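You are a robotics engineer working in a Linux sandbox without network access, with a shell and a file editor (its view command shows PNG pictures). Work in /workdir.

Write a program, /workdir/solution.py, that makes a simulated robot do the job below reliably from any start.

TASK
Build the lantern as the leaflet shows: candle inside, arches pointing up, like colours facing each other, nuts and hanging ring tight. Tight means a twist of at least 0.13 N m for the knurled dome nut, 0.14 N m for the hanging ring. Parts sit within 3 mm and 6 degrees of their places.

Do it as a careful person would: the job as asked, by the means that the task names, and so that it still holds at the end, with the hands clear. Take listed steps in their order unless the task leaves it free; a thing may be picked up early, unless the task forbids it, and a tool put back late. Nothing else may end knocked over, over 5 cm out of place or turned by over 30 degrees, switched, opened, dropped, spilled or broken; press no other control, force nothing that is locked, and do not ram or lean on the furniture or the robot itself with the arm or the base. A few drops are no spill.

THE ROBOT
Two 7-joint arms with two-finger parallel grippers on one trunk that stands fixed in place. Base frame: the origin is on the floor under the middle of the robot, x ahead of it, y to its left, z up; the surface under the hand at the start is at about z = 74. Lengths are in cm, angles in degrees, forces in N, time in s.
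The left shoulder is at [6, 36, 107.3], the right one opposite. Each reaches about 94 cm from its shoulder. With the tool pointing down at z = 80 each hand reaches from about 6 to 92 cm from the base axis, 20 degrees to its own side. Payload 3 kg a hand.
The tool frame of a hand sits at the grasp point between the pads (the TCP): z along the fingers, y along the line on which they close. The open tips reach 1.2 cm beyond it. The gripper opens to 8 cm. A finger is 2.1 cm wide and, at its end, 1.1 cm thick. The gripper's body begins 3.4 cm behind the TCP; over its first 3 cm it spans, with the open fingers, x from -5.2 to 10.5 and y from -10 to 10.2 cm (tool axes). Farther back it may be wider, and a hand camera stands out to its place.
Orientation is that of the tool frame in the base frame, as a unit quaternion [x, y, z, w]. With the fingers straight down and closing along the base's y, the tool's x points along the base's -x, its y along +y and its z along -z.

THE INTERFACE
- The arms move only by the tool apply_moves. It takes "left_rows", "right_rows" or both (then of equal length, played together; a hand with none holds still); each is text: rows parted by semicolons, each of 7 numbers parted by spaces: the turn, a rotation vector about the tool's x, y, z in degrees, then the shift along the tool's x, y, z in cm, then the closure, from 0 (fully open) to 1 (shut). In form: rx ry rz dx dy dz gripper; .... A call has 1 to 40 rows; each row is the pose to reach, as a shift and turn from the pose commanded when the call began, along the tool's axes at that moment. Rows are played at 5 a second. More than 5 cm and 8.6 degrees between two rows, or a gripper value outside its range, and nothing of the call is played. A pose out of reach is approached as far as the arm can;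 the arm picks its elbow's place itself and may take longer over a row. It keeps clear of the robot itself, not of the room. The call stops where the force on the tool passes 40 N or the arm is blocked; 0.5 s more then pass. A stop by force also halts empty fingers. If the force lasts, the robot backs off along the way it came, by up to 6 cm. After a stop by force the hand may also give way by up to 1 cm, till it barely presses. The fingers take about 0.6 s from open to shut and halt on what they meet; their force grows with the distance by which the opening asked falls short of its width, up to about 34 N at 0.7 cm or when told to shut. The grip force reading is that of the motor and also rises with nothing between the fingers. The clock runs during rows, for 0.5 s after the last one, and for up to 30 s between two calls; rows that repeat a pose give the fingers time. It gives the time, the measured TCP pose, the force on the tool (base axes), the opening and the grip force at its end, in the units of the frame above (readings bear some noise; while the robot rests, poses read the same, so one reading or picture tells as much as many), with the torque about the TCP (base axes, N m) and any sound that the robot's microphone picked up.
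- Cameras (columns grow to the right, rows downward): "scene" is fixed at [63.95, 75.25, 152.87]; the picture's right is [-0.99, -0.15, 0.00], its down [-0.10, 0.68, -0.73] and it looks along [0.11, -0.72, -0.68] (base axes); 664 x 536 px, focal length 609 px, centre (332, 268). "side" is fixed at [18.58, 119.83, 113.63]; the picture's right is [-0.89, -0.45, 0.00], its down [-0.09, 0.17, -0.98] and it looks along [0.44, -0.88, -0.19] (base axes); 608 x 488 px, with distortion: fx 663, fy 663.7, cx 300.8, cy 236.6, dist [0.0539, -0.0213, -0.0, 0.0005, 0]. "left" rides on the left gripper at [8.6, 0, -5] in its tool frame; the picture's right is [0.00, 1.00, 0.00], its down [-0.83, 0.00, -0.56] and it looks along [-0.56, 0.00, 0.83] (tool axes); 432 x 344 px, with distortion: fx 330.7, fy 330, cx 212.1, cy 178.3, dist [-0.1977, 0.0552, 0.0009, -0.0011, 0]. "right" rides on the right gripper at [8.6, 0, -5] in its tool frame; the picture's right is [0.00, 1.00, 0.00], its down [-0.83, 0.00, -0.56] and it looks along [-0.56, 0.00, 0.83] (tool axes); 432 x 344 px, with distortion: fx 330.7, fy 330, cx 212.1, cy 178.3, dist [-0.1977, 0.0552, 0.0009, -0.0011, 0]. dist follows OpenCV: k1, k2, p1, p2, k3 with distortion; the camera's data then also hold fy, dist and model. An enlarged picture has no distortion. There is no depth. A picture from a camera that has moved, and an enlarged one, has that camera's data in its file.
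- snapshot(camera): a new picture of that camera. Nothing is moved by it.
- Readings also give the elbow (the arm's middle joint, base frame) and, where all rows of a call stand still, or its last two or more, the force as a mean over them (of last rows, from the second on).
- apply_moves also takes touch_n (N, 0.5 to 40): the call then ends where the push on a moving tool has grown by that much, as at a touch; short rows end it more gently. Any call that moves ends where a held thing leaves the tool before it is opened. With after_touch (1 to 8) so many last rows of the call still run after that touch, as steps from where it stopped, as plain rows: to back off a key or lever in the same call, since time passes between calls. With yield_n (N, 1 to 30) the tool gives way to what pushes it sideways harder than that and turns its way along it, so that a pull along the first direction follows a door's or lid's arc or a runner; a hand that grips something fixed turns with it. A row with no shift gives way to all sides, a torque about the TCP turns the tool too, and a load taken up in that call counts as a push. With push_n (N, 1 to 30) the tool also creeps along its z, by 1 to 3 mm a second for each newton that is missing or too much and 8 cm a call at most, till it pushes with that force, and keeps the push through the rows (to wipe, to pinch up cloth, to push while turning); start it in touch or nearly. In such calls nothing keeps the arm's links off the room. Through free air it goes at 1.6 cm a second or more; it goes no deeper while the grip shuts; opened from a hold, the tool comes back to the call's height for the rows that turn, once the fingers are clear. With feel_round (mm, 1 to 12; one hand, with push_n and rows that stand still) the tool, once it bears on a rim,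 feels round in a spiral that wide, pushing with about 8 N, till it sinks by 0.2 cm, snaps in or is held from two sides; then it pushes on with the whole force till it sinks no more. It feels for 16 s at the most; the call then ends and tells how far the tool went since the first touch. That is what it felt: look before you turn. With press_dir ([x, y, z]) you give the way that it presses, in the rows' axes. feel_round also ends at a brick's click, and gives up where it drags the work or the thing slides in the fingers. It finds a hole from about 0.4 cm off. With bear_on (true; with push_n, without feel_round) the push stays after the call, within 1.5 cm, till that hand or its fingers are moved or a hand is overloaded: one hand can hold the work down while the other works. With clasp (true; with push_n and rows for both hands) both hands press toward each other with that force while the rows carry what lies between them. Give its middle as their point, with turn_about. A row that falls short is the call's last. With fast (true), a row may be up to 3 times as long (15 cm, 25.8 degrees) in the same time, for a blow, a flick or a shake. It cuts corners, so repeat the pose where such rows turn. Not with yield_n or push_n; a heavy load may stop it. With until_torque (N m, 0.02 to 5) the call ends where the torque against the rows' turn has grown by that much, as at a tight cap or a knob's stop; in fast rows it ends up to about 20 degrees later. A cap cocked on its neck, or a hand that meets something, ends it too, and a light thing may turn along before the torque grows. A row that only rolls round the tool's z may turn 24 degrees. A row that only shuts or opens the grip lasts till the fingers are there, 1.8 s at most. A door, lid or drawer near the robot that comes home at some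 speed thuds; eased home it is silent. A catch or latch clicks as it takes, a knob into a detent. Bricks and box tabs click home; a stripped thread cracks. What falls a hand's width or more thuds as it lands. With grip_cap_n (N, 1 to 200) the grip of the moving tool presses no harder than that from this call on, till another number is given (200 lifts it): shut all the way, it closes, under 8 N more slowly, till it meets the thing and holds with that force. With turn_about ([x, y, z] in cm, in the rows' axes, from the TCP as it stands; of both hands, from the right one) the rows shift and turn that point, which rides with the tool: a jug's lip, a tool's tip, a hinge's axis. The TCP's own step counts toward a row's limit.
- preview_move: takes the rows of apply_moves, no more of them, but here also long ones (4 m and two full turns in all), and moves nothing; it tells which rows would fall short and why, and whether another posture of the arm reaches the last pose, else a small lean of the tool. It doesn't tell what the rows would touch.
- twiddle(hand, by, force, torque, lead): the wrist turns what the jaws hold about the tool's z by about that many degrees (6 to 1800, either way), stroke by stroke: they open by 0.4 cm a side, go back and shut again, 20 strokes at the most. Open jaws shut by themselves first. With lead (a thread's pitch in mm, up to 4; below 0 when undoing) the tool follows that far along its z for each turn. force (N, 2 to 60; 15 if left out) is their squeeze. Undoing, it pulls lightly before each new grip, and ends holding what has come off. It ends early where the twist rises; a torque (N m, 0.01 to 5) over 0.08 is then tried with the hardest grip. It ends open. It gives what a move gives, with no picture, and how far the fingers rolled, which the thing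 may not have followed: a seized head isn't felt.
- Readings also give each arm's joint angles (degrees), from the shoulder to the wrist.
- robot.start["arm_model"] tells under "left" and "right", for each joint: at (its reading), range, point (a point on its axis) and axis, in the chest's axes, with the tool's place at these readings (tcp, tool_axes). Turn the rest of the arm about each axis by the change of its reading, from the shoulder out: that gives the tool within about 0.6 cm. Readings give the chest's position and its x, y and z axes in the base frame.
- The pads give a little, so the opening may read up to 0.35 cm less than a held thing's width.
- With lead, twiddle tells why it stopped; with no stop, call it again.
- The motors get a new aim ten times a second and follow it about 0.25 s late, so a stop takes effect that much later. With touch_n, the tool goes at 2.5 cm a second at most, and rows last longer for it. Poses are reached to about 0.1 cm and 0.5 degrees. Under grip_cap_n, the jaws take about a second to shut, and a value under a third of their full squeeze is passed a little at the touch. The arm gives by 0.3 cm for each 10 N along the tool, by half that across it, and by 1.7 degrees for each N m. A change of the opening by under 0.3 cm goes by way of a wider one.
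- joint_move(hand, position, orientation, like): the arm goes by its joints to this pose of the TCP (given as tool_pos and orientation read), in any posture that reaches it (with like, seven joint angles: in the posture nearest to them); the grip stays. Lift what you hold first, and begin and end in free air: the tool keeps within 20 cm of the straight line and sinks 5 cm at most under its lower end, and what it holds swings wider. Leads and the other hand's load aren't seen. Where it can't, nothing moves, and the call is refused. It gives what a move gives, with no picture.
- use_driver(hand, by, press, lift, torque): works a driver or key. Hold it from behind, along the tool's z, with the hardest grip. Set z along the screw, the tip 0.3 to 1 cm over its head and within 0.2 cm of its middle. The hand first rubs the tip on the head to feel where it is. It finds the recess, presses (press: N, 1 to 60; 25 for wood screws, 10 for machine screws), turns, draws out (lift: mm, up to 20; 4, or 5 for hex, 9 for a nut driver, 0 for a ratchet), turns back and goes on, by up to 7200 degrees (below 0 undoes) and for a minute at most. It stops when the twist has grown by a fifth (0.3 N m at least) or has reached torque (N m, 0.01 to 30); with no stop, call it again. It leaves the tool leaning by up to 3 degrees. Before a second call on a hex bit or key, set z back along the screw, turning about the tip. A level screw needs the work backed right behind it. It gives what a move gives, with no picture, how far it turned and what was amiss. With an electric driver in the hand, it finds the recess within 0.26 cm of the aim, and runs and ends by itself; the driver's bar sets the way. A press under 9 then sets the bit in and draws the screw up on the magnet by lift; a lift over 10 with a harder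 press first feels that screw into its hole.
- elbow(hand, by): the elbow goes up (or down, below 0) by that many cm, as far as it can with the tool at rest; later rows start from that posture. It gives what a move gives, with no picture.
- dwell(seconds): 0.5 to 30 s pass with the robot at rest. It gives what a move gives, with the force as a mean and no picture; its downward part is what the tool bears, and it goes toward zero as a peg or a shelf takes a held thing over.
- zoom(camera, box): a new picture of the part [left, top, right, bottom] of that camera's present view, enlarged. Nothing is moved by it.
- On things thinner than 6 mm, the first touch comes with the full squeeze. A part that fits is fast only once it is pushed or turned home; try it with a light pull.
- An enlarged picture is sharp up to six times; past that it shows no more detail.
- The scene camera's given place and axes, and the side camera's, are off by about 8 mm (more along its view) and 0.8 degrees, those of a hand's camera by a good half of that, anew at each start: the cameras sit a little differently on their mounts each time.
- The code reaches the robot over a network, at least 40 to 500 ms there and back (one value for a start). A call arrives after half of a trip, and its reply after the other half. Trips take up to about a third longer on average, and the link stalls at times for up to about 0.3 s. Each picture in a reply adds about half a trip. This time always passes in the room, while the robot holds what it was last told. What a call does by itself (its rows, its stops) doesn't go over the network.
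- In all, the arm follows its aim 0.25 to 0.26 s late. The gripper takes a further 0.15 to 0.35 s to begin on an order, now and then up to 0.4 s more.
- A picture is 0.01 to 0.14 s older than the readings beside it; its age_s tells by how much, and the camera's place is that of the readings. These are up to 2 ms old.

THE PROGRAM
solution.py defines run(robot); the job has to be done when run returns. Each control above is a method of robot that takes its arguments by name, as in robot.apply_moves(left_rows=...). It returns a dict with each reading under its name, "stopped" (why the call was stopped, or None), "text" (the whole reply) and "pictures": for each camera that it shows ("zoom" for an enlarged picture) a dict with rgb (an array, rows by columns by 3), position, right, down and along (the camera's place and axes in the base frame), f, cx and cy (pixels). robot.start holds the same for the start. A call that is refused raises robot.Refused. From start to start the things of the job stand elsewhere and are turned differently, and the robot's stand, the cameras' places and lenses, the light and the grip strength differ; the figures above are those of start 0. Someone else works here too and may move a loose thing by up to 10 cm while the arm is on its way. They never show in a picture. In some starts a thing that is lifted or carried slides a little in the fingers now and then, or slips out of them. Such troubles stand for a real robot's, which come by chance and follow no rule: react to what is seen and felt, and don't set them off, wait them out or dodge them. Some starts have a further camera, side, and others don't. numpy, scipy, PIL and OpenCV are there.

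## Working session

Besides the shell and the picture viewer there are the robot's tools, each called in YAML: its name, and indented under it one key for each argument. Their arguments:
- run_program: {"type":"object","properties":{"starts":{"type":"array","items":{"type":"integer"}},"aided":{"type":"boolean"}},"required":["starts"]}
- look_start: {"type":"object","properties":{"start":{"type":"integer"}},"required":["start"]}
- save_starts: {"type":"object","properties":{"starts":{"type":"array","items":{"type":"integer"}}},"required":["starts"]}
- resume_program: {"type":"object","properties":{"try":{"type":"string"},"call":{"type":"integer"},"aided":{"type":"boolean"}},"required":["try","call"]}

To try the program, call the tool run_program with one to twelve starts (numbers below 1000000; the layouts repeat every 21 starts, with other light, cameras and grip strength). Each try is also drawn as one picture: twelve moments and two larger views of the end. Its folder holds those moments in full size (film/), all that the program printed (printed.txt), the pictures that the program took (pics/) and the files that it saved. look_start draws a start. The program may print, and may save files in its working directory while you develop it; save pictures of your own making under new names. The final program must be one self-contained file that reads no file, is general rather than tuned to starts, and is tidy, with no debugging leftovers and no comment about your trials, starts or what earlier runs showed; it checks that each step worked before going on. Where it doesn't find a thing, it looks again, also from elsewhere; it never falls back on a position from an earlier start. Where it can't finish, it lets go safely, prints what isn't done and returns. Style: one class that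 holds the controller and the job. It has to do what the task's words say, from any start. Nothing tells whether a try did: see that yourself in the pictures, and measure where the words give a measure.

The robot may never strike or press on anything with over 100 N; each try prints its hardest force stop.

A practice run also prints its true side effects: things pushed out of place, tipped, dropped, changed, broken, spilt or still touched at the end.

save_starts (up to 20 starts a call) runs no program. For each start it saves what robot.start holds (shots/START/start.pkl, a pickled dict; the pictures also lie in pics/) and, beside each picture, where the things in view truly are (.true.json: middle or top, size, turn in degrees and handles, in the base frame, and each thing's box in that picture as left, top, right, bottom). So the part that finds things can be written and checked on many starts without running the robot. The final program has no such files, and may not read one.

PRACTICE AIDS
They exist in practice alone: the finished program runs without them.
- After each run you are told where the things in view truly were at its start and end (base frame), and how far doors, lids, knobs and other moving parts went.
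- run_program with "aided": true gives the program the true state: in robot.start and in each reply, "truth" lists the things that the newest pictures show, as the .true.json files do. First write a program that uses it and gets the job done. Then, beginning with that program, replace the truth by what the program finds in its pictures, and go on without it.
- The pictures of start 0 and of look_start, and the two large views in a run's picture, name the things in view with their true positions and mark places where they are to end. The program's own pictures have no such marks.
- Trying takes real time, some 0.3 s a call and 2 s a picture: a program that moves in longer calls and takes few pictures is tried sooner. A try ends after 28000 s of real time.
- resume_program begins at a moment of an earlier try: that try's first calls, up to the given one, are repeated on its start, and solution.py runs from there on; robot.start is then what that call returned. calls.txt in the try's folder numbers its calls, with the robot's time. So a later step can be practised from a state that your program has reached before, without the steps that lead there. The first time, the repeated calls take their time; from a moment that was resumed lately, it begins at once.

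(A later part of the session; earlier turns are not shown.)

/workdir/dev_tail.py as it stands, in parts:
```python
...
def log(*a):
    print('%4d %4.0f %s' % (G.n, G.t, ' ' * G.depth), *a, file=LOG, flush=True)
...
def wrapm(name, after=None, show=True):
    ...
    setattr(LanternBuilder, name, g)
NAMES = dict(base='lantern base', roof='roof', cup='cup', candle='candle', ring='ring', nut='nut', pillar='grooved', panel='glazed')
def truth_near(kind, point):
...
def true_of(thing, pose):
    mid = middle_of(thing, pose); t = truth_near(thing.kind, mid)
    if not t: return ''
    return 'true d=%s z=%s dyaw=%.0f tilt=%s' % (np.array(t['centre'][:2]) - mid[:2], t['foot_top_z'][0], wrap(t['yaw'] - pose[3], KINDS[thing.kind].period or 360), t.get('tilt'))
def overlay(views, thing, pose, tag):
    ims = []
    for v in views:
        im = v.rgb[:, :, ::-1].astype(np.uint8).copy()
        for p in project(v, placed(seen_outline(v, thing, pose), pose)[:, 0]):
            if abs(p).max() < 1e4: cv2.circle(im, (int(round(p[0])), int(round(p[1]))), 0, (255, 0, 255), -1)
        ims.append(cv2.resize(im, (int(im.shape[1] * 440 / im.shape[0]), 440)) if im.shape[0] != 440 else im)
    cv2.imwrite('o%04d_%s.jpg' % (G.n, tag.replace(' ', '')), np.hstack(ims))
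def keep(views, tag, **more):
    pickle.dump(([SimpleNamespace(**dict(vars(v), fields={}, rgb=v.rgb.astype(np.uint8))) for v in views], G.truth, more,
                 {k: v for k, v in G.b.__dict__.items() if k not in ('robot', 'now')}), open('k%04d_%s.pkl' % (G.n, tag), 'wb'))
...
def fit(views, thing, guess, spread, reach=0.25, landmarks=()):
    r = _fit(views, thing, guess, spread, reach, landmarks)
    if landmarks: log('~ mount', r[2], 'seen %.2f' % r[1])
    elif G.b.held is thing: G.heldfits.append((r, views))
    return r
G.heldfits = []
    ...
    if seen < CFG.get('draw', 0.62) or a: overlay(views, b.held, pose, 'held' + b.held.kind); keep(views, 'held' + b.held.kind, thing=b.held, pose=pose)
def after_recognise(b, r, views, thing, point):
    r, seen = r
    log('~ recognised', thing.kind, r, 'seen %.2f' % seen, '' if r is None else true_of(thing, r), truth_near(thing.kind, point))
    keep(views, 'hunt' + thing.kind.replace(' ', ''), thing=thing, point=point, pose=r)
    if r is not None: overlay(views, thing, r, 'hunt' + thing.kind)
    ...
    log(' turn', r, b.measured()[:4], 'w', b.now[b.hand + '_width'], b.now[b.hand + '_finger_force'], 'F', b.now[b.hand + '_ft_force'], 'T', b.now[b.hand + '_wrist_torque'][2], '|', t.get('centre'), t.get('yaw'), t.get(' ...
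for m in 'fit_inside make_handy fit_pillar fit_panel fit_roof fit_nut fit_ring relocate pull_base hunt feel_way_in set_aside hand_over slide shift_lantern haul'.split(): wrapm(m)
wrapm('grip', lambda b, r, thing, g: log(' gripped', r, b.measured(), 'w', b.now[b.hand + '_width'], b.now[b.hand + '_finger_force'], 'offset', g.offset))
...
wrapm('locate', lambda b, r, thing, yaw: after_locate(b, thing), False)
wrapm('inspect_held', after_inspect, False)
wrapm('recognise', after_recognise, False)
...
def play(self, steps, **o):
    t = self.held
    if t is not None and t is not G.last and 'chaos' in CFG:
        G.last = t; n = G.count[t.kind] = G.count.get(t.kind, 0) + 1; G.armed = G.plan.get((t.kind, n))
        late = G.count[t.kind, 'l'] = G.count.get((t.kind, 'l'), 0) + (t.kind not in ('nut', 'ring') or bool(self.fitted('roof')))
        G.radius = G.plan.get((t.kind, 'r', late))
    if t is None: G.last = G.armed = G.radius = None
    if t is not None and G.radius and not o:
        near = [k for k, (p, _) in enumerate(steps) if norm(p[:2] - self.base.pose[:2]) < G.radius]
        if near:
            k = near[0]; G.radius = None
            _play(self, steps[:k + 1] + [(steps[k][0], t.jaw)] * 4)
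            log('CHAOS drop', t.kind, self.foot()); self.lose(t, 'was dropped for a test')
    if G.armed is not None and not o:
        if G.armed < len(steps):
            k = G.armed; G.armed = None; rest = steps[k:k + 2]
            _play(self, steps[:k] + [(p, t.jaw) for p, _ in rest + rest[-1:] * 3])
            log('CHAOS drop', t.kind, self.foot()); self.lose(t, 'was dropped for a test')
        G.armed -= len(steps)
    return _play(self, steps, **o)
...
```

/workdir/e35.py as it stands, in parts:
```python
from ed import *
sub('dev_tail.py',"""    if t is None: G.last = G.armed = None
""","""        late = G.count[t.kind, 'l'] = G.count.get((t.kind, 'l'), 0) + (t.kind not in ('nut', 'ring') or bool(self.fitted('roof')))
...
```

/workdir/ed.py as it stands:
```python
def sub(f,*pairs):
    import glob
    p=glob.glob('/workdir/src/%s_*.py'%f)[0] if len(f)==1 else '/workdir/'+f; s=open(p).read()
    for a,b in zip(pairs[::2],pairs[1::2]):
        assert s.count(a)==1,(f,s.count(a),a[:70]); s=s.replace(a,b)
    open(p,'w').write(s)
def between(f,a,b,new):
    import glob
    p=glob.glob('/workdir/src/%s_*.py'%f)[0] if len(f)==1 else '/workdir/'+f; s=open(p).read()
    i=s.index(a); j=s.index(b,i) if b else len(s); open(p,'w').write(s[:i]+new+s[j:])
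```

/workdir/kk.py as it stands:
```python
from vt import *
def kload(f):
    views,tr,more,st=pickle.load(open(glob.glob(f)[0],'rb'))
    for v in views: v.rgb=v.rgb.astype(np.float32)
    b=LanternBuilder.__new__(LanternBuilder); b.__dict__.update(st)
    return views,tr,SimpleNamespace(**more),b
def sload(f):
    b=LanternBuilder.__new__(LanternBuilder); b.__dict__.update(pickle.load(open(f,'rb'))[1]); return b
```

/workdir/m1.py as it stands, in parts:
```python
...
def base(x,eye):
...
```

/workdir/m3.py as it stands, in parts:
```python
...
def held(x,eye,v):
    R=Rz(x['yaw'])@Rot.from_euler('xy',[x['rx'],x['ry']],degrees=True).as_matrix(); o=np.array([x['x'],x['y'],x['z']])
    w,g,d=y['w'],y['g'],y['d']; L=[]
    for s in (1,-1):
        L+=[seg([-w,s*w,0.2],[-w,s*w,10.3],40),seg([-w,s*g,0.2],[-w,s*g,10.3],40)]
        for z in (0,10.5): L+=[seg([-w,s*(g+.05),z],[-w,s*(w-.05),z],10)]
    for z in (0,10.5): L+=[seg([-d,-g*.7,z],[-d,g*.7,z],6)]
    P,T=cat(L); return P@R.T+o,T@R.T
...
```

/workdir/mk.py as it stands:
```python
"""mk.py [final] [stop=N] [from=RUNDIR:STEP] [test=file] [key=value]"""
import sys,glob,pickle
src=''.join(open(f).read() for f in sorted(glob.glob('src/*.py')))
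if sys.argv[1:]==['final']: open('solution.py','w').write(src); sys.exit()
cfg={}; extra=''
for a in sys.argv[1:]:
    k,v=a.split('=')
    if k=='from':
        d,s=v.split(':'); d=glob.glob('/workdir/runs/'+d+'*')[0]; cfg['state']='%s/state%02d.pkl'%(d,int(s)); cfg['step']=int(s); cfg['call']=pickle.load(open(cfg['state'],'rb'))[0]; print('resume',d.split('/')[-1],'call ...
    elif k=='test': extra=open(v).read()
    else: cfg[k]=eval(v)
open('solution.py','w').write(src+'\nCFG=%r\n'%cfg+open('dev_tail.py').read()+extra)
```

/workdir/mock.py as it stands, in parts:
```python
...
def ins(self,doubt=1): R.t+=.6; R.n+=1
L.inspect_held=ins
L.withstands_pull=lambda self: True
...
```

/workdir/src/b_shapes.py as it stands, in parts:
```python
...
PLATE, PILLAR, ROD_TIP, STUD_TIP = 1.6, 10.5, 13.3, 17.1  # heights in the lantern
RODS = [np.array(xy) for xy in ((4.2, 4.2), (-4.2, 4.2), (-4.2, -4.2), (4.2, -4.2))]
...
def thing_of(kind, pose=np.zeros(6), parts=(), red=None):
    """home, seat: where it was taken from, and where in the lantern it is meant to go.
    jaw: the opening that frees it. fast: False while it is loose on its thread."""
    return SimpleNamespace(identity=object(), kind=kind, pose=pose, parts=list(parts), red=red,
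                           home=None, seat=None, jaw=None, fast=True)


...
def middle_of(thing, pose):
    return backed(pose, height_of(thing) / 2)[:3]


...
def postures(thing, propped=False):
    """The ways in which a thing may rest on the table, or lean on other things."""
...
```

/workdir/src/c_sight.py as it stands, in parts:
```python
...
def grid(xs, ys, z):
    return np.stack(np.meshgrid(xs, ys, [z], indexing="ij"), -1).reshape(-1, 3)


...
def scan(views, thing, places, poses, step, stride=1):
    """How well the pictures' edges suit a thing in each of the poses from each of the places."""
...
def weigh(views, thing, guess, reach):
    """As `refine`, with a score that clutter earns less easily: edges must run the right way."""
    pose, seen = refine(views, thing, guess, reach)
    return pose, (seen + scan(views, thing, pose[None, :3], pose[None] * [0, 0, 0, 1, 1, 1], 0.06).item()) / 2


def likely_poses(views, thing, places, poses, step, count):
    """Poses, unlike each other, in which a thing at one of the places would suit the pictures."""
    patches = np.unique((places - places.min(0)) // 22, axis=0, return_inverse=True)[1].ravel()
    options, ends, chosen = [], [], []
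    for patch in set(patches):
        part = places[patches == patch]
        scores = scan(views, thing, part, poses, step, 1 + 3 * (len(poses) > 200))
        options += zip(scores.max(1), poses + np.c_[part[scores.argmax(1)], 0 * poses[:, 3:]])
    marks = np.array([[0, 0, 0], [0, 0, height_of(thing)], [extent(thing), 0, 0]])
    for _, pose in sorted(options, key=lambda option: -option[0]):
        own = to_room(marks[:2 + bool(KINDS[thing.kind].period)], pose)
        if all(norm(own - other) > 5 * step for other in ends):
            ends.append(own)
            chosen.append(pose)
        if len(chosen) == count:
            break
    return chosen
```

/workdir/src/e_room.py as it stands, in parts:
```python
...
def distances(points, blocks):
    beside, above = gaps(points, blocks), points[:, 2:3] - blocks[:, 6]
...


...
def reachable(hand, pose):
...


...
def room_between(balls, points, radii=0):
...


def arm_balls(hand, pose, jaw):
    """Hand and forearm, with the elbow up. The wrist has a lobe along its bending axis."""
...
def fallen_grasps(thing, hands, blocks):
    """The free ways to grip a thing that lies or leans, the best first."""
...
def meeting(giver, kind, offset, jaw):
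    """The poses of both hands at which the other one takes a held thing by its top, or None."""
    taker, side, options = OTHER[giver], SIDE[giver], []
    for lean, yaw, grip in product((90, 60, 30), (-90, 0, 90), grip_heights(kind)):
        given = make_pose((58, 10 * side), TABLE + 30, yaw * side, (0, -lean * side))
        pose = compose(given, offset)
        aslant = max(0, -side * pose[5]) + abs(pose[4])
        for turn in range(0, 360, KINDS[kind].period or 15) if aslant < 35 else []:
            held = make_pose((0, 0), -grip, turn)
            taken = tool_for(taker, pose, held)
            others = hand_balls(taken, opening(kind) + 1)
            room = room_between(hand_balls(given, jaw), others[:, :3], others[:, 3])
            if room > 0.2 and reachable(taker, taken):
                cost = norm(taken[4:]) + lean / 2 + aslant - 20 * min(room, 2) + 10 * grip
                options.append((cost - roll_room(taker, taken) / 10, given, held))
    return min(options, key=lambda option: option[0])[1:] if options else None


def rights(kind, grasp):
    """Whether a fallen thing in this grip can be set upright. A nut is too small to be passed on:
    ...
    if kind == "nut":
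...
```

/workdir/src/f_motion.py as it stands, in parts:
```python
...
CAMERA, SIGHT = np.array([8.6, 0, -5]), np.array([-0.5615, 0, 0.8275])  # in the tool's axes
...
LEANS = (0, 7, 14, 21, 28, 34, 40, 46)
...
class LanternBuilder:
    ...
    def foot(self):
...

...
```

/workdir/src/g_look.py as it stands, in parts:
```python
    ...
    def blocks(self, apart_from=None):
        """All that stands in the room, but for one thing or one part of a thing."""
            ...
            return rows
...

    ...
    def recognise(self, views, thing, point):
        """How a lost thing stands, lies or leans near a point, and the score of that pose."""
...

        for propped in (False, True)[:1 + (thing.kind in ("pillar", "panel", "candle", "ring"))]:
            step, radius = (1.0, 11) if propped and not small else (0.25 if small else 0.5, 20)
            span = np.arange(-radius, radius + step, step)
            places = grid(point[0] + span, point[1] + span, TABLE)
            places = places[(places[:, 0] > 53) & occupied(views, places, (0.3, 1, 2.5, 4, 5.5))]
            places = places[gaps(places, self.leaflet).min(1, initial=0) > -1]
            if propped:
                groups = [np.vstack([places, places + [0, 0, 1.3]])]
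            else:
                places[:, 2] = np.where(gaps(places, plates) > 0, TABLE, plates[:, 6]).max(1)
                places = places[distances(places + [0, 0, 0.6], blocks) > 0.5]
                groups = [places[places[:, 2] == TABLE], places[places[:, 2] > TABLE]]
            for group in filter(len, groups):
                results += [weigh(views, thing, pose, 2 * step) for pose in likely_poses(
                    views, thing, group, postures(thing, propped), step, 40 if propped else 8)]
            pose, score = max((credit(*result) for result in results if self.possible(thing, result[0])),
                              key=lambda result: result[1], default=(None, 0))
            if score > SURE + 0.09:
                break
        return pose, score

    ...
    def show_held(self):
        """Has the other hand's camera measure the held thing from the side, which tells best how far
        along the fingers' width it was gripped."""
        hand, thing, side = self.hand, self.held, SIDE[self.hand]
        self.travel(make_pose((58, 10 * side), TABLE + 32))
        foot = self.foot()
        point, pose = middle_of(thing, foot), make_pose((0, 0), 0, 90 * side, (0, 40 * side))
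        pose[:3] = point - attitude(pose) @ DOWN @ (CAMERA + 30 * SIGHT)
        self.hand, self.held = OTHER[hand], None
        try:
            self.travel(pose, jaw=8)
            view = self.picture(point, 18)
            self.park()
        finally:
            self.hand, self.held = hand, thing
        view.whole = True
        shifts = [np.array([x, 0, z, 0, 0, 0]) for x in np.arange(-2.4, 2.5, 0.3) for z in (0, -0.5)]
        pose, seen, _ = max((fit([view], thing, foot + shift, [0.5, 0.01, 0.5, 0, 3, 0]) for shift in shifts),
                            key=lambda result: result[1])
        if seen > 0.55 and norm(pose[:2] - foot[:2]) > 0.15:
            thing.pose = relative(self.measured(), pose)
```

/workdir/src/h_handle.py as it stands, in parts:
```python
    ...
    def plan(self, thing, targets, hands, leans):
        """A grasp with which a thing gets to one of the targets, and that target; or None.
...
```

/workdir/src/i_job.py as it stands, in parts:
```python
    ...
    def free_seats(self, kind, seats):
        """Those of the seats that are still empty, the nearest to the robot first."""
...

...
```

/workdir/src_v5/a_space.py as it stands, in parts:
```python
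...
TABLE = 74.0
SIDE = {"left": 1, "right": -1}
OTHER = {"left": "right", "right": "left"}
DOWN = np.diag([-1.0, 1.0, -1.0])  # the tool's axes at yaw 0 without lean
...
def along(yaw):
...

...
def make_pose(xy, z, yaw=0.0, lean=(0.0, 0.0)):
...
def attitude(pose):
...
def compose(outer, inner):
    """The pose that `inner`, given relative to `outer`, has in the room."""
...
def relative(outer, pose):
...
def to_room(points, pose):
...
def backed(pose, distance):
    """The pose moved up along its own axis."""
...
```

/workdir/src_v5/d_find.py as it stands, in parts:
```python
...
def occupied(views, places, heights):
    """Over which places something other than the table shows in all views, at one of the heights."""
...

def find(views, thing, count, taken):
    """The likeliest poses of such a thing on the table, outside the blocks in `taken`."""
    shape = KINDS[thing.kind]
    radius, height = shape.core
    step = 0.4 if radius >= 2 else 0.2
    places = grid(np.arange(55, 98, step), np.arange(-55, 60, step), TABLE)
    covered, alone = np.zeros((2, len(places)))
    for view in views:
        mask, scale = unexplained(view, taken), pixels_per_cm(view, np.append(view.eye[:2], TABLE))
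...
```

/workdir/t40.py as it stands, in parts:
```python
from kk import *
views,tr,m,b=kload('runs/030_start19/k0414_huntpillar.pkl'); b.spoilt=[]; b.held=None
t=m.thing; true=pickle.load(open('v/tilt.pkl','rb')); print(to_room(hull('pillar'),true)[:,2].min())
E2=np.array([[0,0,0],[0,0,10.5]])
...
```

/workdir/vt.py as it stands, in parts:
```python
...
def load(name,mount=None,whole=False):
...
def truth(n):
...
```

```bash
cd /workdir; export OMP_NUM_THREADS=1; cat > t41.py <<'E'
from kk import *
views,tr,m,b=kload('runs/030_start19/k0414_huntpillar.pkl'); b.spoilt=[]; b.held=None
t=m.thing; true=pickle.load(open('v/tilt.pkl','rb'))
E2=np.array([[0,0,0],[0,0,10.5]])
def d(ps): return np.array([norm(to_room(E2,p)-to_room(E2,true),axis=1).max() for p in ps])
def honed(views, thing, places, poses, step, seed):
    random, middle = np.random.default_rng(seed), places.mean(0)
    for count, copies, blur in ((700, 4, .5), (200, 10, .4), (60, 20, .3), (30,1,.2)):
        t0=time.time()
        scores = scan(views, thing, places, poses, blur, 3)
        if count==700: k, j = np.unravel_index(np.argsort(-scores, None)[:count], scores.shape)
        else: k=np.argsort(-scores.max(1))[:count]; j=scores[k].argmax(1)
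        best = poses[k] + np.c_[places[j], np.zeros((count, 3))]
        D=d(best); print(count,'%.1fs'%(time.time()-t0),'top',scores[k,j][[0,count//4,-1]].round(2),'true ranks',np.where(D<1.1)[0][:6],(D<1.1).sum(),D.min().round(2))
        step /= 2
        poses = np.repeat(best, copies, 0); before = [middle_of(thing, pose) for pose in poses]
        poses[:, 3:] += random.uniform(-1, 1, (len(poses), 3)) * step * [40, 14, 14]
        poses[:, :3] += np.subtract(before, [middle_of(thing, pose) for pose in poses]) - middle
        places = middle + step * np.array(list(product((-1, 0, 1), repeat=3)))*.7
    return best
span=np.arange(-11,12,.7); places=grid(m.point[0]+span,m.point[1]+span,TABLE); places=places[occupied(views, places, (0.3, 1, 2.5, 4, 5.5))]
G=np.vstack([places+[0,0,z] for z in (0,1.2,2.2)])
for seed in range(3):
    best=honed(views,t,G,postures(t,True),1.,seed)
    print([round(weigh(views,t,p,.3)[1],2) for p in best[:30:3]])
E
python3 t41.py
```

```text
700 2.2s top [0.33 0.22 0.18] true ranks [] 0 1.29
200 5.1s top [0.36 0.3  0.27] true ranks [] 0 11.04
60 4.0s top [0.36 0.33 0.32] true ranks [] 0 16.26
30 2.5s top [0.35 0.34 0.33] true ranks [] 0 16.74
[np.float64(0.4), np.float64(0.35), np.float64(0.34), np.float64(0.39), np.float64(0.34), np.float64(0.35), np.float64(0.36), np.float64(0.35), np.float64(0.37), np.float64(0.35)]
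700 2.9s top [0.33 0.22 0.18] true ranks [] 0 1.29
200 6.7s top [0.35 0.3  0.27] true ranks [] 0 1.68
60 4.6s top [0.37 0.34 0.32] true ranks [] 0 15.9
30 2.8s top [0.35 0.35 0.34] true ranks [] 0 16.56
[np.float64(0.33), np.float64(0.38), np.float64(0.36), np.float64(0.37), np.float64(0.38), np.float64(0.3), np.float64(0.35), np.float64(0.37), np.float64(0.39), np.float64(0.34)]
700 3.8s top [0.33 0.22 0.18] true ranks [] 0 1.29
200 7.7s top [0.35 0.3  0.27] true ranks [] 0 10.94
60 5.2s top [0.37 0.33 0.32] true ranks [] 0 12.15
30 2.8s top [0.35 0.35 0.34] true ranks [] 0 16.55
[np.float64(0.38), np.float64(0.37), np.float64(0.38), np.float64(0.38), np.float64(0.38), np.float64(0.38), np.float64(0.36), np.float64(0.32), np.float64(0.38), np.float64(0.38)]
```

```bash
cd /workdir; export OMP_NUM_THREADS=1; cat > t41.py <<'E'
from kk import *
def hanging(yaws, leans, pitch):
    return np.array([backed(make_pose((0, 0), 0, yaw, lean * along(turn)), -PILLAR) for yaw, lean in product(yaws, leans)
                     for turn in np.linspace(0, 360, 1 + int(360 * along(lean)[1] / pitch), endpoint=False)])
def steep_pillars(views, thing, point, blocks):
    span = np.arange(-12, 12, 0.3)
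    places = np.vstack([grid(point[0] + span, point[1] + span, TABLE + z) for z in np.arange(6, 14, 0.5)])
    places = places[occupied(views, places, [0])]
    places = places[distances(places, blocks) > 0.5]; print(len(places))
    ends = [SimpleNamespace(**dict(vars(view), whole=False)) for view in views]
    poses = []
    for pose in likely_poses(ends, thing, places, hanging(range(0, 90, 15), (0, 25, 50), 25), 0.25, 12):
        near = backed(pose, PILLAR)[:3] + np.array(list(product((-0.15, 0.15), (-0.15, 0.15), (-0.3, 0, 0.3))))
        poses += likely_poses(views, thing, near, hanging([pose[3]], range(4, 65, 4), 4), 0.3, 2)
        print(backed(pose, PILLAR),poses[-2],[round(weigh(views,thing,p,.4)[1],2) for p in poses[-2:]])
    return poses
views,tr,m,b=kload('runs/030_start19/k0414_huntpillar.pkl'); b.spoilt=[]; b.held=None
t=m.thing; true=pickle.load(open('v/tilt.pkl','rb')); print(backed(true,PILLAR))
t0=time.time(); steep_pillars(views,t,m.point,b.blocks(t)); print(time.time()-t0)
E
python3 t41.py
```

```text
[ 78.03 -18.17  85.95  59.16  26.02   6.82]
3404
[ 78.02 -18.3   86.    60.    25.     0.  ] [ 82.2  -16.72  76.41  60.    22.63   8.  ] [np.float64(0.75), np.float64(0.75)]
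[ 70.52  -6.9   83.     0.    -0.   -50.  ] [ 70.49 -14.85  75.97   0.    -1.13 -47.99] [np.float64(0.32), np.float64(0.34)]
[ 70.52  -6.9   83.    75.    -0.   -50.  ] [ 69.39 -16.4   78.7   75.    -8.66 -63.41] [np.float64(0.29), np.float64(0.45)]
[ 75.62 -29.1   87.    15.    50.     0.  ] [ 67.38 -32.45  80.83  15.   -52.07 -20.61] [np.float64(0.21), np.float64(0.14)]
[ 83.12 -14.7   80.     0.   -50.     0.  ] [ 87.23 -20.97  72.15   0.    23.87 -36.96] [np.float64(0.2), np.float64(0.18)]
[ 82.82 -15.6   80.    75.   -43.3   25.  ] [ 73.58 -13.22  75.1   75.   -61.66  17.16] [np.float64(0.26), np.float64(0.29)]
[ 78.32 -18.    84.    30.   -25.   -43.3 ] [ 82.5  -16.72  74.71  30.    22.63   8.  ] [np.float64(0.33), np.float64(0.29)]
[ 71.12 -10.2   80.    60.    50.     0.  ] [ 64.57  -5.58  73.27  60.   -39.36  27.48] [np.float64(0.29), np.float64(0.3)]
[ 78.62 -16.8   82.5   45.   -25.   -43.3 ] [ 81.37 -16.65  72.41  45.    16.     0.  ] [np.float64(0.24), np.float64(0.3)]
[ 83.12 -15.    80.    75.   -50.     0.  ] [ 84.79 -23.76  75.05  75.    12.   -58.79] [np.float64(0.21), np.float64(0.23)]
[ 84.32 -13.2   80.    15.   -25.   -43.3 ] [ 84.72 -20.83  72.97  15.     3.37 -47.88] [np.float64(0.25), np.float64(0.23)]
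[ 80.42 -22.8   80.5   45.    43.3  -25.  ] [ 83.6  -16.16  72.65  45.    20.07  39.15] [np.float64(0.21), np.float64(0.3)]
37.46366262435913
```

```bash
cd /workdir; export OMP_NUM_THREADS=1; cat > e37.py <<'E'
from ed import *
sub('d','''def find(views''','''def steep_pillars(views, thing, point, blocks):
    """Poses in which a pillar may lean steeply near a point. Its bright end is found first,
    and then which way it hangs from that."""
    def hanging(yaws, leans, pitch):
        return np.array([backed(make_pose((0, 0), 0, yaw, lean * along(turn)), -PILLAR)
                         for yaw, lean in product(yaws, leans) for turn in
                         np.linspace(0, 360, 1 + int(360 * along(lean)[1] / pitch), endpoint=False)])

    span, poses = np.arange(-12, 12, 0.3), []
    places = np.vstack([grid(point[0] + span, point[1] + span, TABLE + z) for z in np.arange(6, 14, 0.5)])
    places = places[occupied(views, places, [0])]
    places = places[distances(places, blocks) > 0.3]
    ends = [SimpleNamespace(**dict(vars(view), whole=False)) for view in views]
    for pose in likely_poses(ends, thing, places, hanging(range(0, 90, 15), (0, 25, 50), 25), 0.25, 5):
        near = backed(pose, PILLAR)[:3] + list(product((-0.15, 0.15), (-0.15, 0.15), (-0.3, 0, 0.3)))
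        poses += likely_poses(views, thing, near, hanging([pose[3]], range(4, 65, 4), 4), 0.3, 2)
    return poses


def find(views''')
sub('c','''    patches = np.unique((places - places.min(0)) // 22''','''    patches = np.unique((places - places.min(0, initial=999)) // 22''')
sub('g','''                groups = [np.vstack([places, places + [0, 0, 1.3]])]
''','''                groups = [np.vstack([places + [0, 0, z] for z in (0, 1.4, 2.8)])]
                if thing.kind == "pillar":
                    results += [weigh(views, thing, pose, 0.4) for pose in steep_pillars(views, thing, point, blocks)]
''','for group in filter(len, groups):','for group in groups:')
E
python3 e37.py; cat > t39.py <<'E'
from kk import *
views,tr,m,b=kload('runs/030_start19/k0414_huntpillar.pkl'); b.spoilt=[]; b.held=None
t=m.thing
print(likely_poses(views,t,np.zeros((0,3)),postures(t),1,3))
t0=time.time(); pose,s=b.recognise(views,t,m.point); print(pose,s,middle_of(t,pose),time.time()-t0)
t.pose=pose; b.loose.append(t)
gs=fallen_grasps(t,SIDE,b.blocks(t)); print(len(gs))
for g in gs[:8]: print(g.hand,g.tool,g.offset,rights('pillar',g))
targets=[compose(b.base.pose,s) for s in b.free_seats("pillar", [make_pose(rod, PLATE) for rod in RODS])]
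p=b.plan(t,targets,SIDE,LEANS); print(p)
E
python3 t39.py
```

```text
[]
[ 82.63 -16.97  76.58  59.18  26.01   6.82] 0.6854012395600557 [ 80.33 -17.57  81.26] 61.44016742706299
13
right [ 78.34 -18.09  85.32 151.7   12.8   14.51] [ -2.54   0.    -9.47 -90.   -15.    -0.  ] False
right [ 78.34 -18.09  85.32 -28.3   12.8   14.51] [ 2.54 -0.   -9.47 90.   15.   -0.  ] False
right [ 78.34 -18.09  85.32 -25.81  -0.82  21.42] [ 4.9   0.   -8.49 90.   30.   -0.  ] False
right [ 78.34 -18.09  85.32 154.19  -0.82  21.42] [ -4.9   -0.    -8.49 -90.   -30.     0.  ] False
right [ 78.34 -18.09  85.32 149.18  26.01   6.82] [  0.    0.   -9.8 -90.   -0.    0. ] False
right [ 78.34 -18.09  85.32 -23.26 -14.83  27.53] [ 6.93  0.   -6.93 90.   45.   -0.  ] False
right [ 78.34 -18.09  85.32 156.74 -14.83  27.53] [ -6.93   0.    -6.93 -90.   -45.    -0.  ] False
right [ 79.34 -17.83  83.27 -23.26 -14.83  27.53] [  -2.12   -0.      2.12  -90.   -135.      0.  ] True
(namespace(hand='right', tool=array([ 78.34, -18.09,  85.32, 151.7 ,  12.8 ,  14.51]), offset=array([ -2.54,   0.  ,  -9.47, -90.  , -15.  ,  -0.  ]), jaw=3.4000000000000004, cost=np.float64(0.369011164341488), passed=False), array([ 69.89, -12.15,  75.6 ,   1.97,  -0.  ,  -0.  ]))
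```

```bash
cd /workdir; export OMP_NUM_THREADS=1; sed -i 's/^L.inspect_held=ins/L.inspect_held=ins; L.show_held=ins/' mock.py; (for n in 0 2 4 6 8 10 12 14 16 18 20; do timeout 200 python3 mock.py $n 2>&1 | tail -n 4 | cut -c1-200; done > m_a.txt) & (for n in 1 3 5 7 9 11 13 15 17 19; do timeout 200 python3 mock.py $n 2>&1 | tail -n 4| cut -c1-200; done > m_b.txt); wait; cat m_a.txt m_b.txt | grep -v "is built"
```

```text
start 0 robot s 1817 calls 698 cpu 87 in place 16 of 16 [62.72 -9.38 27.57]
start 2 robot s 1615 calls 627 cpu 26 in place 16 of 16 [ 67.51   2.25 101.65]
start 4 robot s 1662 calls 643 cpu 33 in place 16 of 16 [64.16  5.34 35.95]
start 6 robot s 1749 calls 671 cpu 33 in place 16 of 16 [67.61  1.3  22.95]
start 8 robot s 1710 calls 659 cpu 28 in place 16 of 16 [66.58 -0.53 57.48]
start 10 robot s 1649 calls 640 cpu 21 in place 16 of 16 [ 69.16  -0.25 101.3 ]
start 12 robot s 1748 calls 671 cpu 40 in place 16 of 16 [66.42 -1.83 66.61]
start 14 robot s 1763 calls 675 cpu 61 in place 16 of 16 [64.03  2.76 15.21]
start 16 robot s 1755 calls 674 cpu 37 in place 16 of 16 [68.24 -1.15 52.42]
start 18 robot s 1702 calls 657 cpu 29 in place 16 of 16 [69.23  0.88 34.14]
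start 20 robot s 1691 calls 654 cpu 22 in place 16 of 16 [66.21 -0.02 70.84]
start 1 robot s 1673 calls 644 cpu 36 in place 16 of 16 [66.72  4.27 38.27]
start 3 robot s 1706 calls 658 cpu 40 in place 16 of 16 [ 67.94  -1.26 -30.  ]
start 5 robot s 1628 calls 635 cpu 28 in place 16 of 16 [66.64  2.59 44.73]
start 7 robot s 1648 calls 642 cpu 19 in place 16 of 16 [68.28  1.38 43.66]
start 9 robot s 1586 calls 615 cpu 18 in place 16 of 16 [66.42  1.68 35.  ]
start 11 robot s 1655 calls 641 cpu 23 in place 16 of 16 [66.75  2.1  91.21]
start 13 robot s 1614 calls 628 cpu 18 in place 16 of 16 [66.3   2.57 19.39]
start 15 robot s 1861 calls 714 cpu 63 in place 16 of 16 [63.03 -4.27 14.36]
start 17 robot s 1739 calls 668 cpu 36 in place 16 of 16 [ 65.17   5.2  103.97]
start 19 robot s 1737 calls 668 cpu 52 in place 16 of 16 [64.09 -7.5  -6.33]
```

```bash
cd /workdir; sed -n '/^def test/,$p' runs/028_start19/solution.py; grep -n "^CFG" runs/028_start19/solution.py | cut -c1-900; cat t_gym.py | head -50
```

```text
def test(b):
    base = [t for t in b.robot.start['truth'] if 'base' in t['name']][0]['centre']
    key = min(CFG['gym'], key=lambda k: norm(np.array(k) - base[:2]))
    b.insist(b.begin); LanternBuilder.know_lantern = lambda self: setattr(self, "surveyor", self.hand)
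    for kind, x, y, force in CFG['gym'][key]:
        if G.t > CFG.get('tmax', 650): break
        log('======== gym', kind, x, y, force)
        side = -1 if kind in ('pillar', 'nut') else 1
        seats = [relative(b.base.pose, make_pose((60, yy), TABLE + (1.6 if kind in FLAT else 14))) for yy in (8 * side, 0)]
        red = True if kind == 'panel' else None
        def get():
            for attempt in range(4):
                try:
                    if attempt or b.lost: b.recover()
                    down = [t for t in b.loose if t.kind == kind and fallen(t.pose)]
                    if force and down and attempt == 0: b.slide(down[0])
                    for _ in range(4):
                        down = [t for t in b.loose if t.kind == kind == 'nut' and fallen(t.pose)]
                        if down: b.relocate(down[0], b.base.pose); b.locate(down[0], easy_yaw(b.hand, down[0].pose))
                    return b.fetch(kind, seats, red) is not None
                except (RuntimeError, b.robot.Refused) as e: log('Trouble', e); print('Trouble', e)
                if G.t > CFG.get('tmax', 650) + 150: break
        if b.held and b.held.kind != kind: b.set_aside()
        if not b.held and not get(): continue
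        t = b.held; t.seat = None
        tool = b.aim[b.hand].copy(); tool[:2] = x, y; tool[2] = b.safe_height(tool); tool[4:] *= 1
        way = (tool - b.aim[b.hand]) * [1, 1, 0, 0, 0, 0]; way = 9 * way / (norm(way) + 1e-6)
        b.travel(tool - way)
        b.held = None; t.pose = compose(tool, t.pose)
        b.play([(tool - way * (1 - k / 2), 0 if k < 2 else t.jaw) for k in range(1, 4)] + [(tool + way / 2, t.jaw)] * 6)
        b.lost.append(t); t0 = G.t
        r = get(); print('gym', kind, r, '%.0f s' % (G.t - t0))
        if r: b.inspect_held(1.5)
2003:CFG={'all': 0, 'maxt': 1000, 'gym': {(76.3, -0.4): [('panel', 63, 20, 0), ('panel', 68, 8, 1), ('panel', 63, 8, 0), ('panel', 66, 12, 0)], (74.9, 1.9): [('pillar', 70, -8, 0), ('pillar', 66, -10, 1), ('pillar', 72, -22, 0), ('pillar', 62, -18, 0)], (75.1, 0.1): [('nut', 66, -20, 0), ('ring', 66, 22, 0), ('nut', 66, -4, 0), ('ring', 66, 18, 0), ('nut', 66, -18, 0)], (71.8, -0.3): [('candle', 64, 14, 0), ('cup', 64, 14, 0), ('cup', 66, 14, 0), ('candle', 64, 12, 0)], (76.6, -2.3): [('pillar', 74, -22, 0), ('pillar', 68, -14, 0), ('pillar', 64, -18, 0), ('pillar', 70, -8, 0)], (75.3, 2.7): [('panel', 70, 18, 0), ('panel', 66, 24, 0), ('panel', 68, 8, 0), ('panel', 72, 24, 1)], (70.5, 0.0): [('roof', 64, -24, 0), ('ring', 64, 24, 0), ('roof', 62, -26, 0), ('ring', 66, 26, 0), ('roof', 64, -30, 0)], (73.3, 1.6): [('candle', 66, 14, 0), ('nut', 66, -10, 0), ('cup', 66, 14, 0), ('nut', 66,
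def test(b):
    base = [t for t in b.robot.start['truth'] if 'base' in t['name']][0]['centre']
    key = min(CFG['gym'], key=lambda k: norm(np.array(k) - base[:2]))
    b.insist(b.begin); LanternBuilder.know_lantern = lambda self: setattr(self, "surveyor", self.hand)
    for kind, x, y, force in CFG['gym'][key]:
        if G.t > CFG.get('tmax', 650): break
        log('======== gym', kind, x, y, force)
        side = -1 if kind in ('pillar', 'nut') else 1
        seats = [relative(b.base.pose, make_pose((60, yy), TABLE + (1.6 if kind in FLAT else 14))) for yy in (8 * side, 0)]
        red = True if kind == 'panel' else None
        def get():
            for attempt in range(4):
                try:
                    if attempt or b.lost: b.recover()
                    down = [t for t in b.loose if t.kind == kind and fallen(t.pose)]
                    if force and down and attempt == 0: b.slide(down[0])
                    for _ in range(4):
                        down = [t for t in b.loose if t.kind == kind == 'nut' and fallen(t.pose)]
                        if down: b.relocate(down[0], b.base.pose); b.locate(down[0], easy_yaw(b.hand, down[0].pose))
                    return b.fetch(kind, seats, red) is not None
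                except (RuntimeError, b.robot.Refused) as e: log('Trouble', e); print('Trouble', e)
                if G.t > CFG.get('tmax', 650) + 150: break
        if b.held and b.held.kind != kind: b.set_aside()
        if not b.held and not get(): continue
        t = b.held; t.seat = None
        tool = b.aim[b.hand].copy(); tool[:2] = x, y; tool[2] = b.safe_height(tool); tool[4:] *= 1
        way = (tool - b.aim[b.hand]) * [1, 1, 0, 0, 0, 0]; way = 9 * way / (norm(way) + 1e-6)
        b.travel(tool - way)
        b.held = None; t.pose = compose(tool, t.pose)
        b.play([(tool - way * (1 - k / 2), 0 if k < 2 else t.jaw) for k in range(1, 4)] + [(tool + way / 2, t.jaw)] * 6)
        b.lost.append(t); t0 = G.t
        r = get(); print('gym', kind, r, '%.0f s' % (G.t - t0))
        if r: b.inspect_held(1.5)
```

```bash
cd /workdir; for d in runs/022* runs/024* runs/026* runs/029* runs/030*; do awk -v d=$d '/gripped True/{g=$2; gl=$0} /left the tool|slipped out/{ if($2-last>3){ printf "%s t=%s dt=%s %s\n", substr(d,6), $2, $2-g, substr($0,11,95)}; last=$2 } /slipped out/{print "      ", $(NF-5)} /recognised/{ if (last && $2-last<60 && !seen[last]++) print "         ->", substr($0,11,90)}' $d/log.txt; done | cut -c1-150 | paste -sd' ' | sed 's/ 0\([0-9][0-9]_start\)/\n0\1/g' | sed 's/  */ /g' | cut -c1-250
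```

```text
022_start10 t=914 dt=914 . l [62.6 2.21 98.61] F [0.1, 0.7, 0.3] T 0.0 w 0.0 {} heard: thud, thud stopped in row panel
022_start13 t=468 dt=468 . l [70.96 17.96 89.32] F [0.5, -1.2, 0.4] T -0.02 w 0.0 {'touch_n': 4} heard: thud stoppe ring
022_start3 t=445 dt=445 !! rise the nut slipped out of the fingers nut
022_start3 t=527 dt=527 . l [61.84 22.67 90.65] F [-0.3, 0.4, 0.4] T 0.0 w 0.0 {} heard: thud stopped in row 13 nut
022_start3 t=962 dt=962 . l [81.32 29.7 98.6 ] F [-0.1, -0.7, -0.1] T 0.0 w 0.0 {} stopped in row 5 (left hand): panel
024_start20 t=909 dt=5 . l [61.92 6.54 98.41] F [0.2, -1.2, 0.3] T -0.01 w 0.0 {} heard: thud stopped in row 9 ( panel -> ~ recognised panel [ 61.03 14.67 74.15 133.72 65.01 61.99] true d=[0.03 0.02] z=74.
024_start3 t=1309 dt=5 . l [75.34 10.78 98.65] F [-1.2, -0.1, 0.6] T 0.01 w 0.04 {} heard: thud stopped in row 13 panel -> ~ recognised panel [ 78.31 16.59 74.13 138.84 58.88 67.81] true d=[0. 0.04] z=74.
026_start14 t=1019 dt=2 !! rise the nut slipped out of the fingers nut -> ~ recognised nut [ 75.1 -4.19 73.97 -247.15 0. 0. ] true d=[-0. -0.01]
026_start14 t=1898 dt=2 . r [74.69 -3.94 90.34] F [0.9, 0.1, -0.4] T -0.04 w 0.0 {} stopped in row 5 (right hand): nut -> ~ recognised nut [ 74.89 -3.97 73.97 -247.05 0. 0. ] true d=[ 0.11 -0.13]
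026_start14 t=2931 dt=9 . r [75.09 -4.15 80.6 ] F [0.4, 0.4, -0.3] T 0.01 w 0.02 {'touch_n': 4} stopped in row 8 ( nut -> ~ recognised nut [75.01 -4. 73.93 90. 0. 0. ] true d=[ 0.09 -0.1 ] z=74.0 dyaw
026_start5 t=988 dt=3 . l [66.57 26.58 97.92] F [-0.1, 0.3, 0.5] T 0.01 w 0.0 {} stopped in row 5 (left hand): panel -> ~ recognised panel [ 66. 26.81 74.86 334.25 1.57 2.27] true d=[-0.06 0.09] z=7
026_start9 t=758 dt=2 . l [78.61 21.64 97.94] F [-0.1, -0.1, 0.3] T 0.0 w 0.0 {} stopped in row 5 (left hand): panel -> ~ recognised panel [77.95 21.47 74.84 8.84 0. 0. ] true d=[0.05 0.03] z=74.8 dyaw
029_start16 t=1712 dt=2 . r [ 64.96 -17.93 91.84] F [0.0, -0.9, 0.9] T 0.01 w 0.02 {} stopped in row 7 (right ha nut -> ~ recognised nut [ 60.43 -15.26 73.99 90. 0. 0. ] seen 0.76 true d=[-0.13 -0
029_start16 t=1994 dt=2 !! rise the nut slipped out of the fingers nut -> ~ recognised nut [64.97 26.76 73.98 90. 0. 0. ] seen 0.55 true d=[-0.27 0.04] z
029_start16 t=2307 dt=3 . l [65.03 26.7 91.52] F [0.3, 0.7, 0.9] T 0.0 w 0.0 {} stopped in row 7 (left hand): t nut -> ~ recognised nut [ 65.39 27.79 74.9 151.28 42.2 78.17] seen 0.62 true d=[-0.01 -0
030_start13 t=361 dt=7 . r [ 66.94 -14.01 83.78] F [-0.8, 0.7, -0.2] T -0.04 w 0.0 {'touch_n': 4} heard: thud st nut -> ~ recognised nut [ 66.78 -13.99 74.02 90. 0. 0. ] seen 0.75 true d=[ 0.12 -0
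030_start19 t=787 dt=2 . r [ 82.55 -17. 98.69] F [0.2, -0.7, 0.8] T 0.01 w 0.01 {} stopped in row 5 (right ha pillar -> ~ recognised pillar [ 71.44 -12.97 76.4 75.95 90.97 2.58] seen 0.56 true d=[-4.7 
```

```bash
cd /workdir; export OMP_NUM_THREADS=1; python3 - <<'E'
from vt import *
for n in range(21):
    c=[t['centre'][:2] for t in truth(n) if 'lantern base' in t['name']]; print(n,c[0],end='; ')
from ed import *
sub('dev_tail.py',"""        G.radius = G.plan.get((t.kind, 'r', late))
""","""        G.radius = G.plan.get((t.kind, 'r', late))
        if (t.kind, 'x', n) in G.plan: t.pose = t.pose + [G.plan[t.kind, 'x', n], 0, 0, 0, 0, 0]; log('CHAOS offset', t.pose)
""","hand_over slide shift_lantern haul'","hand_over slide shift_lantern haul show_held'",
"""    elif G.b.held is thing: G.heldfits.append((r, views))
""","""    elif G.b.held is thing: G.heldfits.append((r, views))
""","""def after_recognise(""","""def after_show(b, r):
    (pose, seen, _), views = max(G.heldfits, key=lambda x: x[0][1]); G.heldfits = []
    log('~ shown', b.held.kind, b.held.pose, 'seen %.2f' % seen, true_of(b.held, b.foot())); overlay(views, b.held, pose, 'shown'); keep(views, 'shown', thing=b.held, pose=pose)
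def after_recognise(""","wrapm('inspect_held', after_inspect, False)","wrapm('inspect_held', after_inspect, False); wrapm('show_held', after_show, False)")
sub('g','make_pose((58, 10 * side), TABLE + 32)','make_pose((62, 10 * side), TABLE + 32)')
sub('e','make_pose((58, 10 * side), TABLE + 30','make_pose((61, 10 * side), TABLE + 30')
E
python3 - <<'E'
from vt import *
for hand in SIDE:
    side=SIDE[hand]
    for lean in (0,34,-34):
        tool=make_pose((62, 10 * side), TABLE + 32); t=thing_of('panel',relative(make_pose((0,0),9,0,(lean,0)),np.zeros(6))); foot=compose(tool,t.pose)
        point, pose = middle_of(t, foot), make_pose((0, 0), 0, 90 * side, (0, 40 * side))
        pose[:3] = point - attitude(pose) @ DOWN @ (CAMERA + 30 * SIGHT)
        o=arm_balls(OTHER[hand],pose,8); print(hand,pose,reachable(OTHER[hand],pose),reachable(hand,tool),room_between(arm_balls(hand,tool,0),o[:,:3],o[:,3]),(o[:,2]-o[:,3]).min()-74)
E
```

```text
0 [70.5, 2.1]; 1 [77.4, 2.1]; 2 [70.5, -0.7]; 3 [73.3, 1.6]; 4 [74.3, 2.0]; 5 [72.6, 1.3]; 6 [75.2, -2.9]; 7 [74.2, -0.8]; 8 [77.1, 2.4]; 9 [73.1, 1.3]; 10 [70.9, -1.9]; 11 [71.5, -3.0]; 12 [76.3, -0.4]; 13 [70.5, 0.0]; 14 [71.5, -2.3]; 15 [74.9, 1.9]; 16 [75.1, 0.1]; 17 [71.8, -0.3]; 18 [76.6, -2.3]; 19 [75.3, 2.7]; 20 [72.4, 3.5]; left [ 62.    -9.06 112.09  90.     0.    40.  ] True True 8.042095478203333 34.96426985762221
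left [ 59.88  -9.06 112.74  90.     0.    40.  ] True True 7.411821870964085 35.61392708191305
left [ 64.12  -9.06 112.74  90.     0.    40.  ] True True 7.411821870964085 35.61392708191305
right [ 62.     9.06 112.09 -90.     0.   -40.  ] True True 7.816599569477663 34.96426985762221
right [ 59.88   9.06 112.74 -90.     0.   -40.  ] True True 7.391412139998924 35.61392708191305
right [ 64.12   9.06 112.74 -90.     0.   -40.  ] True True 7.391412139998924 35.61392708191305
```

```bash
cd /workdir; cp -r src src_v6; python3 mk.py maxt=3600 "chaos={(76.3,-0.4):{('pillar',1):1,('panel','x',2):0.9},(70.5,0.0):{('panel','x',2):-0.6,('pillar',2):2},(75.3,2.7):{('pillar',1):3,('panel',2):2},(70.5,-0.7):{('pillar',3):7,('panel',3):4}}"
```

```text
(no output)
```

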